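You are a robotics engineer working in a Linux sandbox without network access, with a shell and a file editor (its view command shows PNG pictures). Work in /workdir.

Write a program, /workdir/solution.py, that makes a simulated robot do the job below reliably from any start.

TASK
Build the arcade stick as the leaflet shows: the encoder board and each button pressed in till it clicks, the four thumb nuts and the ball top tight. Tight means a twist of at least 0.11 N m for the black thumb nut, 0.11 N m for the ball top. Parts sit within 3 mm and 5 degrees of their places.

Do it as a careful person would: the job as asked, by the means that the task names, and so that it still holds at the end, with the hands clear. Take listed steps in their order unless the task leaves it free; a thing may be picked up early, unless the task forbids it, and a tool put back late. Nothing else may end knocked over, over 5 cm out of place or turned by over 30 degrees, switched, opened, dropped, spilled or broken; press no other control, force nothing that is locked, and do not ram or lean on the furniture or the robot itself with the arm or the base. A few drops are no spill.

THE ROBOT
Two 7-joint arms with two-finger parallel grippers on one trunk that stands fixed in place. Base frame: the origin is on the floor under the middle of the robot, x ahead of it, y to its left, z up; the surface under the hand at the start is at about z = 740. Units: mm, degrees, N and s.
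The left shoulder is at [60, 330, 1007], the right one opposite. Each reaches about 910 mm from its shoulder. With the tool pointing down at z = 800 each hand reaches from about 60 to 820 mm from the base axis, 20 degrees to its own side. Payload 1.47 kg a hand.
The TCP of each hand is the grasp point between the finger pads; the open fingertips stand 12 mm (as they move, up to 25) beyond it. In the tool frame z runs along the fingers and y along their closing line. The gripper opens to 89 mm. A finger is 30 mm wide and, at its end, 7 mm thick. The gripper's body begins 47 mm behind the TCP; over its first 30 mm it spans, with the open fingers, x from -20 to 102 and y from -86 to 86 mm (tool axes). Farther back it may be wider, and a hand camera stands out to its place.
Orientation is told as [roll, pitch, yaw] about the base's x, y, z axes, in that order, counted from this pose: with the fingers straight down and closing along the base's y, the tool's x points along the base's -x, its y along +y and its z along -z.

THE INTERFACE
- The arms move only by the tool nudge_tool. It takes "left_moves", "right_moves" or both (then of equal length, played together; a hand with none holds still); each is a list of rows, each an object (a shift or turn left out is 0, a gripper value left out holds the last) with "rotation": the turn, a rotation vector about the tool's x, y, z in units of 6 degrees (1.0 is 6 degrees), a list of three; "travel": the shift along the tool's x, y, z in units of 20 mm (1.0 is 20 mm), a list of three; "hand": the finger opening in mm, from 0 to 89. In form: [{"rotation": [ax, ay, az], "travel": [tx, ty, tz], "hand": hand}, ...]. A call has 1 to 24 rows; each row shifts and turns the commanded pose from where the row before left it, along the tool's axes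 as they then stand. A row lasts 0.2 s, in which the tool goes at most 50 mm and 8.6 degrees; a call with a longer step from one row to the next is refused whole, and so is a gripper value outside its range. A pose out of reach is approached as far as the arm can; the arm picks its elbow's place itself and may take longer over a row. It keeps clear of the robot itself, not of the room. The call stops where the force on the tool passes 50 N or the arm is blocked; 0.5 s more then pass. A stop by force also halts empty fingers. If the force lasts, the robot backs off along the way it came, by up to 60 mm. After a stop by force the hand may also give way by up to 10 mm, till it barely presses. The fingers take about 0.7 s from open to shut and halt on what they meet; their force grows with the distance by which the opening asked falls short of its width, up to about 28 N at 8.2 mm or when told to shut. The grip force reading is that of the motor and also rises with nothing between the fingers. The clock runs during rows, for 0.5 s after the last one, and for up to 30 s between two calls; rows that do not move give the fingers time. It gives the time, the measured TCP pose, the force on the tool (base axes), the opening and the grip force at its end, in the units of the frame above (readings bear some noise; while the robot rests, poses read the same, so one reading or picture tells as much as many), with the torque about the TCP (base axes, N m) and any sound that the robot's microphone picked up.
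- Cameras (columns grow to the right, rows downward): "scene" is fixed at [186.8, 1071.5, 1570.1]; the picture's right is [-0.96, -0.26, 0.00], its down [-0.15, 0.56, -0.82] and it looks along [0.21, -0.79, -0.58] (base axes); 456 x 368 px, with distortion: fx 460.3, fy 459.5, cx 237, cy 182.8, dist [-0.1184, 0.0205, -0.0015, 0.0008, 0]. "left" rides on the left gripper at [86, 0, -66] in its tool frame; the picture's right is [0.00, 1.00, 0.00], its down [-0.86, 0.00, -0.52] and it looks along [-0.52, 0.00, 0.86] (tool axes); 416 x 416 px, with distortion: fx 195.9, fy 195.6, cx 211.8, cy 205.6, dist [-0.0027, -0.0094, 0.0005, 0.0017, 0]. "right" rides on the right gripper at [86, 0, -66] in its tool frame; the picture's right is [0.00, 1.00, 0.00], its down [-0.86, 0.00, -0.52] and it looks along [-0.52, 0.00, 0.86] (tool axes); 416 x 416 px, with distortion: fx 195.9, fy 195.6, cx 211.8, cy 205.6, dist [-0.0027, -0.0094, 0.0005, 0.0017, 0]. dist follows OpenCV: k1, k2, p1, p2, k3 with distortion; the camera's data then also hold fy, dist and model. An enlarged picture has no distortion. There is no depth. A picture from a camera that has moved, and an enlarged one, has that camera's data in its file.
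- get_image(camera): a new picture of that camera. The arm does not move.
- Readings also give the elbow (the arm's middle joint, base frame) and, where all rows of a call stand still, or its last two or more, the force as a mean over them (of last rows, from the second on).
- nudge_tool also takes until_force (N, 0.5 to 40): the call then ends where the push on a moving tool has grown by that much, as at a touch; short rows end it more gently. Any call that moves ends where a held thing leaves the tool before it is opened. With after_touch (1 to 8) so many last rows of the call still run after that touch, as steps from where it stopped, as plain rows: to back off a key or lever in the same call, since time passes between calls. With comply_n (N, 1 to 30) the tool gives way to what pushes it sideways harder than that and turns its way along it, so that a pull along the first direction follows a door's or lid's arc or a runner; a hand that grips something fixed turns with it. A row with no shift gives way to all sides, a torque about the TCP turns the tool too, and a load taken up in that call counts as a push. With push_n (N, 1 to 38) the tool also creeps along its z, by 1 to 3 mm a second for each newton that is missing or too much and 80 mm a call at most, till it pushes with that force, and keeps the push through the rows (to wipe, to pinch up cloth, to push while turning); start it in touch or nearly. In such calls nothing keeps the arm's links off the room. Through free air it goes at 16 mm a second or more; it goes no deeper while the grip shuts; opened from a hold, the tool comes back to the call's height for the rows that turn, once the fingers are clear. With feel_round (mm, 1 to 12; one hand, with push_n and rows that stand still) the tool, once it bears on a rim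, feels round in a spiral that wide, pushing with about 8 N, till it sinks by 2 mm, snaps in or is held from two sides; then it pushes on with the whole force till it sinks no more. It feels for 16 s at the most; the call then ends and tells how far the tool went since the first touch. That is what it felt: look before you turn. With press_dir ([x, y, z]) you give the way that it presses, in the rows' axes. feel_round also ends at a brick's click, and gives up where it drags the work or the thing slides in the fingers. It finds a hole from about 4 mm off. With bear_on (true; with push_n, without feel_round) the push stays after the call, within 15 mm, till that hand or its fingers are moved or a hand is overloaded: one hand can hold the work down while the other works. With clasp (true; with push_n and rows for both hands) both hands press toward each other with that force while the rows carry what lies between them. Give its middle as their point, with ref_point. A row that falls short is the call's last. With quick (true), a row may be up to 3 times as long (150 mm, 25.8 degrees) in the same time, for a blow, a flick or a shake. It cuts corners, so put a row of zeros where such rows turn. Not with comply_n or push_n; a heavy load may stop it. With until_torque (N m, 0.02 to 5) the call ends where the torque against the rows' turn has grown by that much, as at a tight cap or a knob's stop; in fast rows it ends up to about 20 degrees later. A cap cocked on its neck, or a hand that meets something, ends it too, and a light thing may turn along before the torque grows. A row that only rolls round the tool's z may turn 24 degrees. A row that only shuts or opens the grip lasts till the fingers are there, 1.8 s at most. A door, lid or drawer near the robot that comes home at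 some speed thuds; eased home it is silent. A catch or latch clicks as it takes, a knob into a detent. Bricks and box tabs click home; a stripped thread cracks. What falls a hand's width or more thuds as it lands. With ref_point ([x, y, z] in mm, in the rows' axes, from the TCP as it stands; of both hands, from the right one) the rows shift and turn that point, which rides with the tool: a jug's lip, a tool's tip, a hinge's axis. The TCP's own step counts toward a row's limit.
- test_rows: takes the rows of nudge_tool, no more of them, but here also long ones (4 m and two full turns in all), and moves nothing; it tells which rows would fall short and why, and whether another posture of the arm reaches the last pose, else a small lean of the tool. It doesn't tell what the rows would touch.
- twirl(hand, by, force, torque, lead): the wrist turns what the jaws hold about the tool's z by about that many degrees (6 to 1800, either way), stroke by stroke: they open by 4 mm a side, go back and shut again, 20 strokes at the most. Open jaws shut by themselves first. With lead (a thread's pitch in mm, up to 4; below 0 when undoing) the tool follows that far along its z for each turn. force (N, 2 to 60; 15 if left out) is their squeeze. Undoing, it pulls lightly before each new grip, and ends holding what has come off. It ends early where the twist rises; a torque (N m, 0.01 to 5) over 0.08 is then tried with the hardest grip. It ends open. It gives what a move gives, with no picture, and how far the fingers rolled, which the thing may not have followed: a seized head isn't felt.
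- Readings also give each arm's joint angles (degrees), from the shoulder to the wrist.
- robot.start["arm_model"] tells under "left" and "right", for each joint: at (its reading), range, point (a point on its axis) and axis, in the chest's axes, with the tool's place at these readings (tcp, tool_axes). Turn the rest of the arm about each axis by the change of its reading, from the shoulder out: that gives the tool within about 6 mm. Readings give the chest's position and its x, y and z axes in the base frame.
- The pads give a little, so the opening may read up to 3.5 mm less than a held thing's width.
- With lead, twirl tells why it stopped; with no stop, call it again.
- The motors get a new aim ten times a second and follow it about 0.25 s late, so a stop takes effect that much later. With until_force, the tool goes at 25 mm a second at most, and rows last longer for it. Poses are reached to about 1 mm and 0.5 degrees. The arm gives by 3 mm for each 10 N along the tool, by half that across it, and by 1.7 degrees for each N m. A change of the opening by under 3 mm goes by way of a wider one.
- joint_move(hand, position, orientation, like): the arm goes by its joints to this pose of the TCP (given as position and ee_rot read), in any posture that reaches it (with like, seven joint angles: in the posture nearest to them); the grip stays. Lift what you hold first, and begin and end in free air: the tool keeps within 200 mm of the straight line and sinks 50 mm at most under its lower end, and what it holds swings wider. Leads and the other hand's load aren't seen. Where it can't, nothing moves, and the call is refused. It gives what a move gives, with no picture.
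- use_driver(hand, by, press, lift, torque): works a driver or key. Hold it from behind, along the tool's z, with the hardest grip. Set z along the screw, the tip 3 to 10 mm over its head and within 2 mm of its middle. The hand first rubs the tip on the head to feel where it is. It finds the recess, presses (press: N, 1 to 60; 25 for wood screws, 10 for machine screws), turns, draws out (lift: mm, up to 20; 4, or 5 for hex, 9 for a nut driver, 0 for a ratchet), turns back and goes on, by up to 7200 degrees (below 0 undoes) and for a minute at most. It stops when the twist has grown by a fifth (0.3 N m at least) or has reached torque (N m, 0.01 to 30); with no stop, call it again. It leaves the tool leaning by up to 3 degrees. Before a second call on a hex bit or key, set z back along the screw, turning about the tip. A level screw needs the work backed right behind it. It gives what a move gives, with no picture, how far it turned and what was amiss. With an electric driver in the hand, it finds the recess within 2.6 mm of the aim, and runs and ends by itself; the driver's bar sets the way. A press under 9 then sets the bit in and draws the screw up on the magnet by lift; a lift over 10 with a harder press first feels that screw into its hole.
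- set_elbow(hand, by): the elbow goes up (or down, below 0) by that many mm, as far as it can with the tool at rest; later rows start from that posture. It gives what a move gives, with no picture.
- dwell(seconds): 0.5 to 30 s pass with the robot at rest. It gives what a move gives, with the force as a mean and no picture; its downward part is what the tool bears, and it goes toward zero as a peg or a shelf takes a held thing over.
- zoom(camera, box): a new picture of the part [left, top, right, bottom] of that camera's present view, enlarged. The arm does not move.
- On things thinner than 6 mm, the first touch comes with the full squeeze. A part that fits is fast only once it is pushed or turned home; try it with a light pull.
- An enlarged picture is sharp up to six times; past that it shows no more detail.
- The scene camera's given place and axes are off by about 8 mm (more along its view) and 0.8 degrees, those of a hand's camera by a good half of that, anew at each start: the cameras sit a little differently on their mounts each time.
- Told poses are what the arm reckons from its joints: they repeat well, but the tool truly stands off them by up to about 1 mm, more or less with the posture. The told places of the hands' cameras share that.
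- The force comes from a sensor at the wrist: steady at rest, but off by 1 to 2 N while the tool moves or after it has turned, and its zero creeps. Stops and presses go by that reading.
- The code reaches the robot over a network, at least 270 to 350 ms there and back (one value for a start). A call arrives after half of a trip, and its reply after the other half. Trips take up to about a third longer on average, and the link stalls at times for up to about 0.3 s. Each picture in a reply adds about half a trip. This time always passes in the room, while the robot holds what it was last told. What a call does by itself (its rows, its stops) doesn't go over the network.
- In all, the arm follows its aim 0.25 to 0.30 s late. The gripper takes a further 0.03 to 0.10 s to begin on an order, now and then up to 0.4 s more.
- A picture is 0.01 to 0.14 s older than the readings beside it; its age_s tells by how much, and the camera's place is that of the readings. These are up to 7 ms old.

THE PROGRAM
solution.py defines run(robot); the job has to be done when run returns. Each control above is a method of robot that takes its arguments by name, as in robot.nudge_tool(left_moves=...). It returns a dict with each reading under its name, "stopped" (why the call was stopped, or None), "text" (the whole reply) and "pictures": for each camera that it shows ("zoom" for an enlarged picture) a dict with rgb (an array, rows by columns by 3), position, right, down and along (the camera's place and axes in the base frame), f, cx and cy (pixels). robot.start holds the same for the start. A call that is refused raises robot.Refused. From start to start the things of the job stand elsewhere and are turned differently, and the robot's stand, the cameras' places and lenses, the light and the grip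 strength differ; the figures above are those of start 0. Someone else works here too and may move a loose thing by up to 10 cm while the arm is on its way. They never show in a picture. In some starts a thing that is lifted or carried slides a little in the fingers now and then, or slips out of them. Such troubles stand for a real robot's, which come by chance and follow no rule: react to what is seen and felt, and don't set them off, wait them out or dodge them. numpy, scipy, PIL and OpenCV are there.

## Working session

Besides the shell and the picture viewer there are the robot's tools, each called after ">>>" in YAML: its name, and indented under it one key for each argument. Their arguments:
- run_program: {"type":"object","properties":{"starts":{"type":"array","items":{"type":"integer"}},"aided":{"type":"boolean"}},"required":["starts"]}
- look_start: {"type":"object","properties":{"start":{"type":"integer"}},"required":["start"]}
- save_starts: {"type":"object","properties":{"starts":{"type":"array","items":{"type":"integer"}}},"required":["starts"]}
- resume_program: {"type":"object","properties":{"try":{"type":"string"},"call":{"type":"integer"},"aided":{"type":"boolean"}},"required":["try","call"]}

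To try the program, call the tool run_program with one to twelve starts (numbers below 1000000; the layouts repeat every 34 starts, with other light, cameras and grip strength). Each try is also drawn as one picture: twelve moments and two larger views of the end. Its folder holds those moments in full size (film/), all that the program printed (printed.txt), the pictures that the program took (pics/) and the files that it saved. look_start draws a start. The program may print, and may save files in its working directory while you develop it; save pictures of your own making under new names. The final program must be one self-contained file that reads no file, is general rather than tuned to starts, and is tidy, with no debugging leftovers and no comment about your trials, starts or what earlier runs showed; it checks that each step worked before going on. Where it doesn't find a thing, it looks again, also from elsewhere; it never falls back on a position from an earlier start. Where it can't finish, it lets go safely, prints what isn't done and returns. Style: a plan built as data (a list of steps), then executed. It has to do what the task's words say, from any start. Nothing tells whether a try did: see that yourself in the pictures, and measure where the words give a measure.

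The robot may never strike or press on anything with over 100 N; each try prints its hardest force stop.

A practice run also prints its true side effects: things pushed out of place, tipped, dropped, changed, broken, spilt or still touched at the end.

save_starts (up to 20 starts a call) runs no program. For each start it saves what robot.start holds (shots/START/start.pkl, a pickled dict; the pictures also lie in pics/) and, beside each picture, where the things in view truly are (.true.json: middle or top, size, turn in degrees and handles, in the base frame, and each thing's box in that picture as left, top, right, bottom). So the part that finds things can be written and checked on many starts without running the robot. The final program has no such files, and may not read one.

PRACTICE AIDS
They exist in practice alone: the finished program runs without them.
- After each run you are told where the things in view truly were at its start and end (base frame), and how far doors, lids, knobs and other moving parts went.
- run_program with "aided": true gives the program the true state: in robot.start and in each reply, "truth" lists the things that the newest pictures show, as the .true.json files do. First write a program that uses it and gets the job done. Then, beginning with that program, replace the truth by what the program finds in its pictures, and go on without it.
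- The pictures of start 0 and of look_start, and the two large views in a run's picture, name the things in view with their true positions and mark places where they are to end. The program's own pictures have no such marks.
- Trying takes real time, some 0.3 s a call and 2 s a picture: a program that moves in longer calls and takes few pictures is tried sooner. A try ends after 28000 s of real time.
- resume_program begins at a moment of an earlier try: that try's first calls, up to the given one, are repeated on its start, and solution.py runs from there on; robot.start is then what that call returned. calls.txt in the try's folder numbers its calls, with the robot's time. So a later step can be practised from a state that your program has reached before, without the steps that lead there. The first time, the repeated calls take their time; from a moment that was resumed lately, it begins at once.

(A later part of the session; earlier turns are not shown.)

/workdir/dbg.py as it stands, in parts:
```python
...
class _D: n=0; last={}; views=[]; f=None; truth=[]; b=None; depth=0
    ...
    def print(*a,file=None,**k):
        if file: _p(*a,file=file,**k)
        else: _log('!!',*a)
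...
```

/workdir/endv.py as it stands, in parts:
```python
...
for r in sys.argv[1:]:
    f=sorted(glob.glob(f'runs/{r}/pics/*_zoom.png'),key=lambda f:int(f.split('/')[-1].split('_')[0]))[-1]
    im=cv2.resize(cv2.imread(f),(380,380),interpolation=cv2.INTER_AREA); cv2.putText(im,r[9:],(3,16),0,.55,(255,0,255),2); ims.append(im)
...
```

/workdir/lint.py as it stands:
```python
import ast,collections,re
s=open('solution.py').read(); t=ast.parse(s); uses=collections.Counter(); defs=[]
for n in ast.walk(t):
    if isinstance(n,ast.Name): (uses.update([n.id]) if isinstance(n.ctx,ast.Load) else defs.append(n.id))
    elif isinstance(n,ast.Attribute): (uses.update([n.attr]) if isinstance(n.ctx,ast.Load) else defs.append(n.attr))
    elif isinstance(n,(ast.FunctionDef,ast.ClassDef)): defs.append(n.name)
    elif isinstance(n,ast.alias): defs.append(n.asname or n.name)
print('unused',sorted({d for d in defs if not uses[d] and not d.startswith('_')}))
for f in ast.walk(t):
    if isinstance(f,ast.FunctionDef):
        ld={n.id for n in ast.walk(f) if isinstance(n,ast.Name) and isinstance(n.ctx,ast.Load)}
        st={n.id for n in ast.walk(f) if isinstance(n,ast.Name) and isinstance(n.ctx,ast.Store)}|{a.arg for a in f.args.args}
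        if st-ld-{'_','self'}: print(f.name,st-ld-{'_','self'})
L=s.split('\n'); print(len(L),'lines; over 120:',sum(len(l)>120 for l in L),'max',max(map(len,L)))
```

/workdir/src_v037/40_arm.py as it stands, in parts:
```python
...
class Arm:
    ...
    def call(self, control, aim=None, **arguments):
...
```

View /workdir/my/m.png

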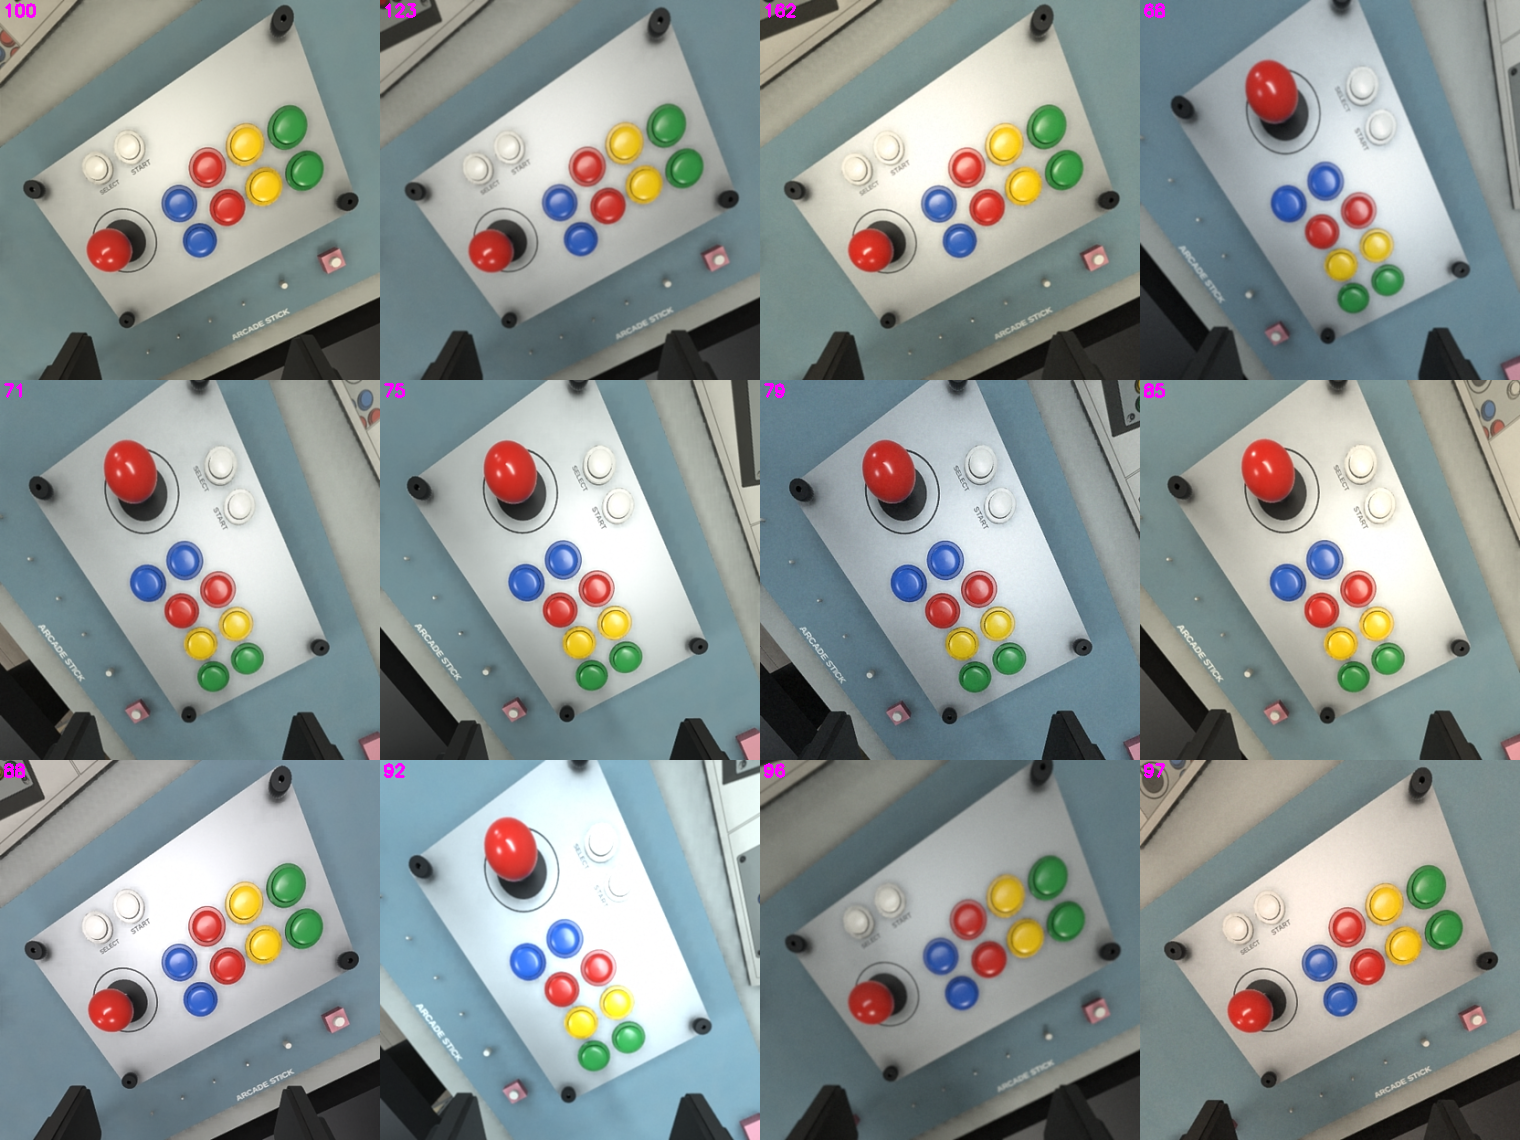

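```bash
cd /workdir; md5sum solution.py solution_v037.py runs/037_start88/solution.py; for r in 88 85; do echo "== $r"; python3 - $r <<'E'
import sys
L=[l.split() for l in open(f'runs/037_start{sys.argv[1]}/calls.txt')]
prev=0; groups=[]; last=-99
for l in L:
    n,t,k=int(l[0]),float(l[1]),l[3]
    if k=='twirl':
        if n-last>4: groups.append([])
        groups[-1].append((n,round(t-prev))); last=n
    prev=t
for g in groups: print(g[0][0],g[-1][0],len(g),[d for _,d in g])
E
done; ls runs/037_start79/pics | grep zoom.png | head -40 | tr '\n' ' '
```

```text
57972c44b1aee009cd19f9a24a721640  solution.py
57972c44b1aee009cd19f9a24a721640  solution_v037.py
57972c44b1aee009cd19f9a24a721640  runs/037_start88/solution.py
== 88
199 225 14 [8, 9, 9, 9, 9, 9, 9, 9, 9, 9, 9, 9, 20, 12]
261 304 22 [8, 9, 9, 9, 9, 9, 9, 9, 9, 9, 9, 9, 11, 11, 10, 10, 10, 10, 10, 10, 11, 10]
323 327 3 [16, 11, 12]
398 420 12 [7, 9, 9, 9, 9, 9, 9, 9, 9, 9, 9, 15]
455 481 14 [7, 9, 9, 9, 9, 9, 9, 9, 9, 9, 9, 20, 27, 11]
945 966 11 [8, 9, 9, 9, 9, 9, 9, 9, 9, 9, 16]
== 85
197 219 12 [8, 8, 9, 9, 9, 9, 9, 9, 9, 9, 9, 14]
251 274 12 [7, 9, 9, 9, 9, 9, 9, 9, 9, 9, 9, 15]
333 362 11 [8, 9, 9, 9, 9, 9, 9, 9, 9, 9, 16]
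459 479 11 [7, 9, 9, 9, 9, 9, 9, 9, 9, 9, 16]
1259 1281 12 [8, 9, 9, 9, 9, 9, 9, 9, 9, 9, 9, 13]
002_zoom.png 003_zoom.png 009_zoom.png 011_zoom.png 014_zoom.png 017_zoom.png 019_zoom.png 032_zoom.png 035_zoom.png 037_zoom.png 040_zoom.png 042_zoom.png 054_zoom.png 057_zoom.png 060_zoom.png 065_zoom.png 068_zoom.png 071_zoom.png 074_zoom.png 078_zoom.png 080_zoom.png 083_zoom.png 085_zoom.png 090_zoom.png 099_zoom.png 1000_zoom.png 1008_zoom.png 1051_zoom.png 117_zoom.png 119_zoom.png 121_zoom.png 124_zoom.png 126_zoom.png 130_zoom.png 139_zoom.png 149_zoom.png 152_zoom.png 154_zoom.png 157_zoom.png 159_zoom.png 
```

View /workdir/runs/037_start79/film.png

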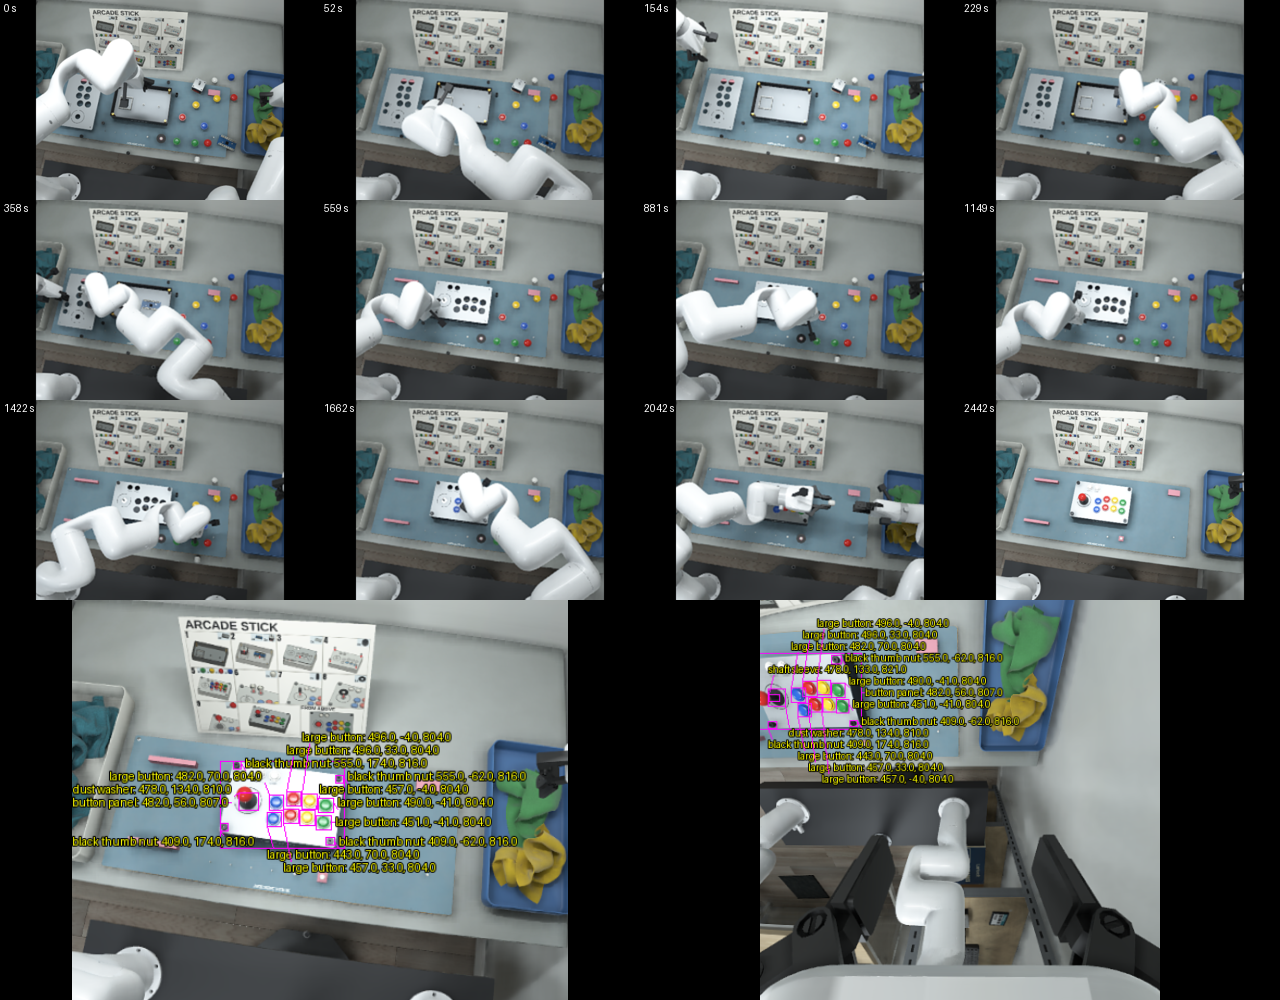

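```bash
cd /workdir && cat > pv.py <<'E'
# pv.py ncol width RUN:call,call... : the zoom picture at or just before each call of a tidy run
import sys,glob,cv2,numpy as np
nc,w=int(sys.argv[1]),int(sys.argv[2]); ims=[]
for a in sys.argv[3:]:
    r,cs=a.split(':'); fs=sorted(glob.glob(f'runs/{r}/pics/*_zoom.png'),key=lambda f:int(f.split('/')[-1].split('_')[0]))
    zs=[int(l.split()[0]) for l in open(f'runs/{r}/calls.txt') if l.split()[3]=='zoom']; assert len(zs)==len(fs),(len(zs),len(fs))
    for c in cs.split(','):
        ks=[k for k,z in enumerate(zs) if int(c.split('-')[0])<=z<=int(c.split('-')[1])] if '-' in c else [max(k for k,z in enumerate(zs) if z<=int(c))]
        for k in ks:
            im=cv2.resize(cv2.imread(fs[k]),(w,w),interpolation=cv2.INTER_AREA); cv2.putText(im,f'{r[9:]}:{zs[k]}',(3,16),0,.5,(255,0,255),2); ims.append(im)
print(len(ims))
while len(ims)%nc: ims.append(ims[0]*0)
cv2.imwrite('my/m.png',np.vstack([np.hstack(ims[k:k+nc]) for k in range(0,len(ims),nc)]))
E
python3 pv.py 8 190 037_start79:80-125 037_start68:58-115 037_start85:1060-1292
```

```text
60
```

View /workdir/my/m.png

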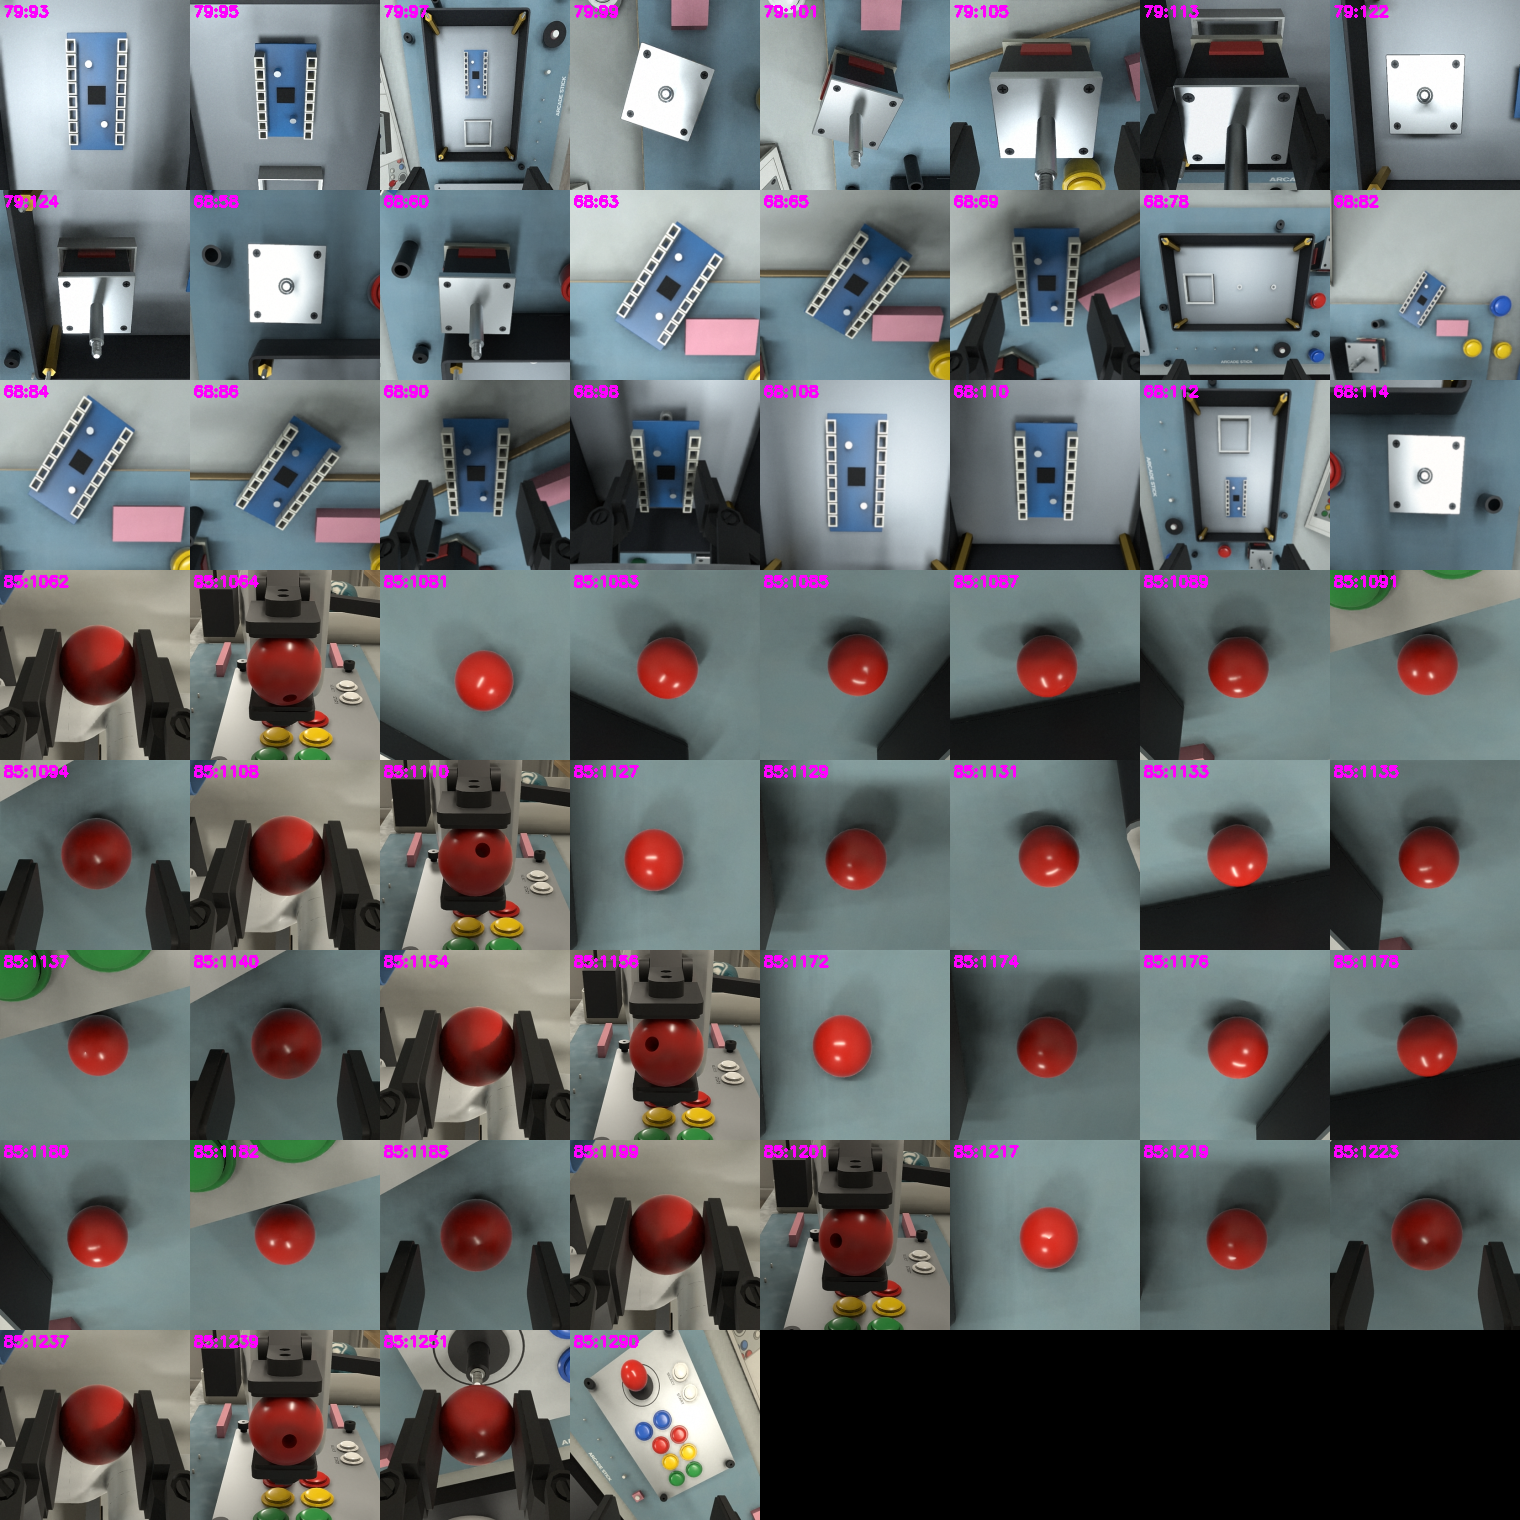

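```bash
cd /workdir && python3 pv.py 8 190 037_start68:150-200 037_start123:145-195 037_start92:175-230; grep -niE 'trial|debug|earlier|layout|start [0-9]|todo|practice' solution.py; python3 lint.py; cmp solution.py runs/037_start68/solution.py && echo same as tested
```

```text
39
unused ['run']
2280 lines; over 120: 0 max 120
same as tested
```

View /workdir/my/m.png

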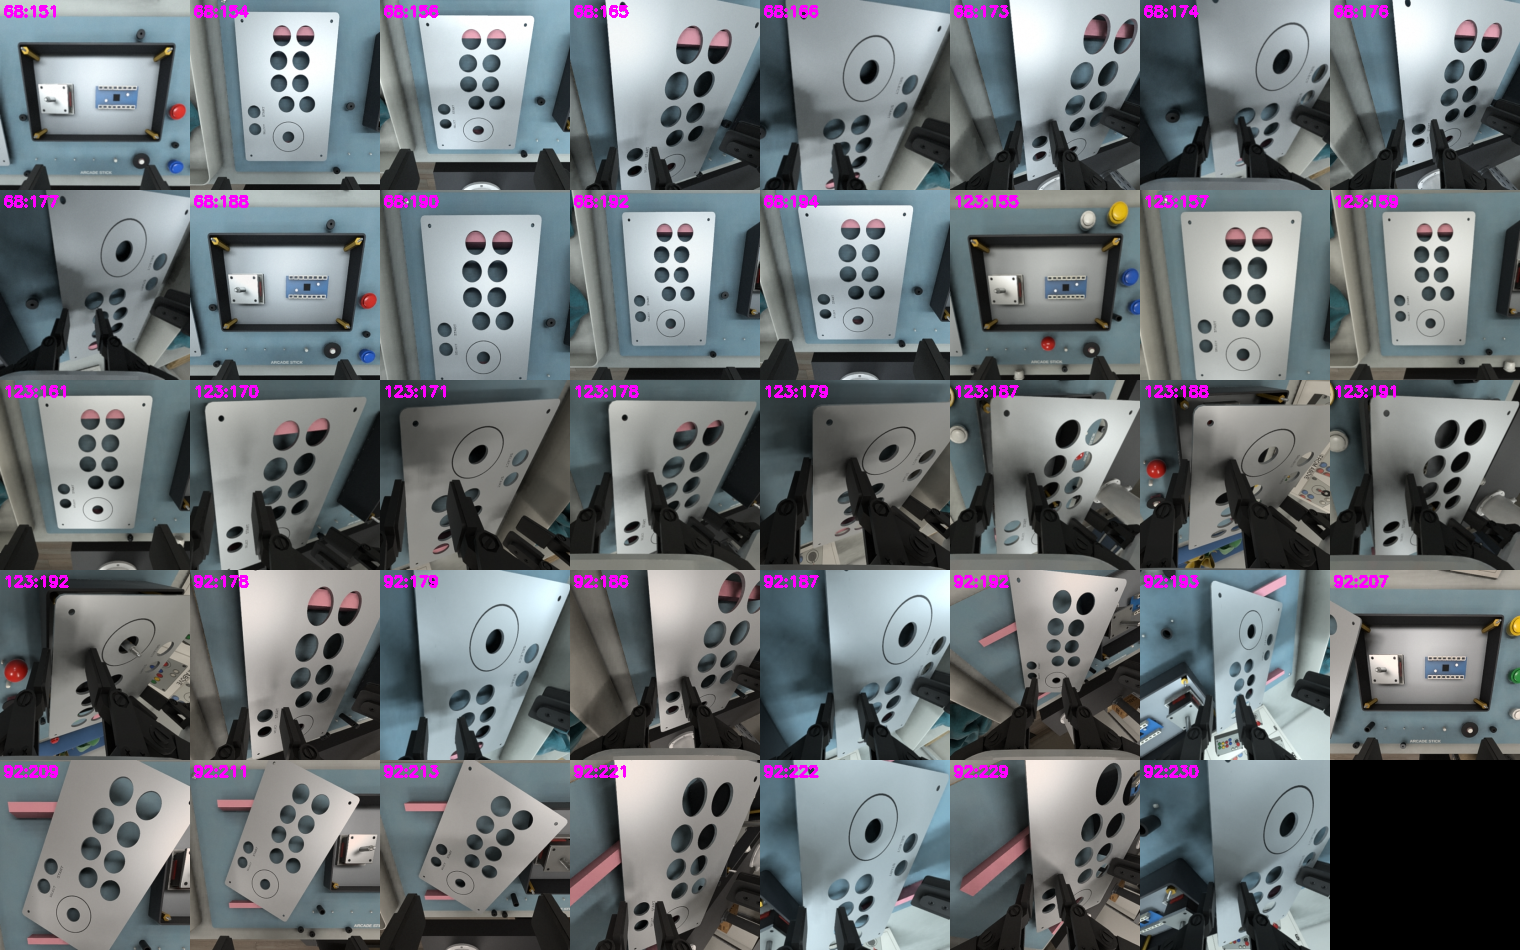

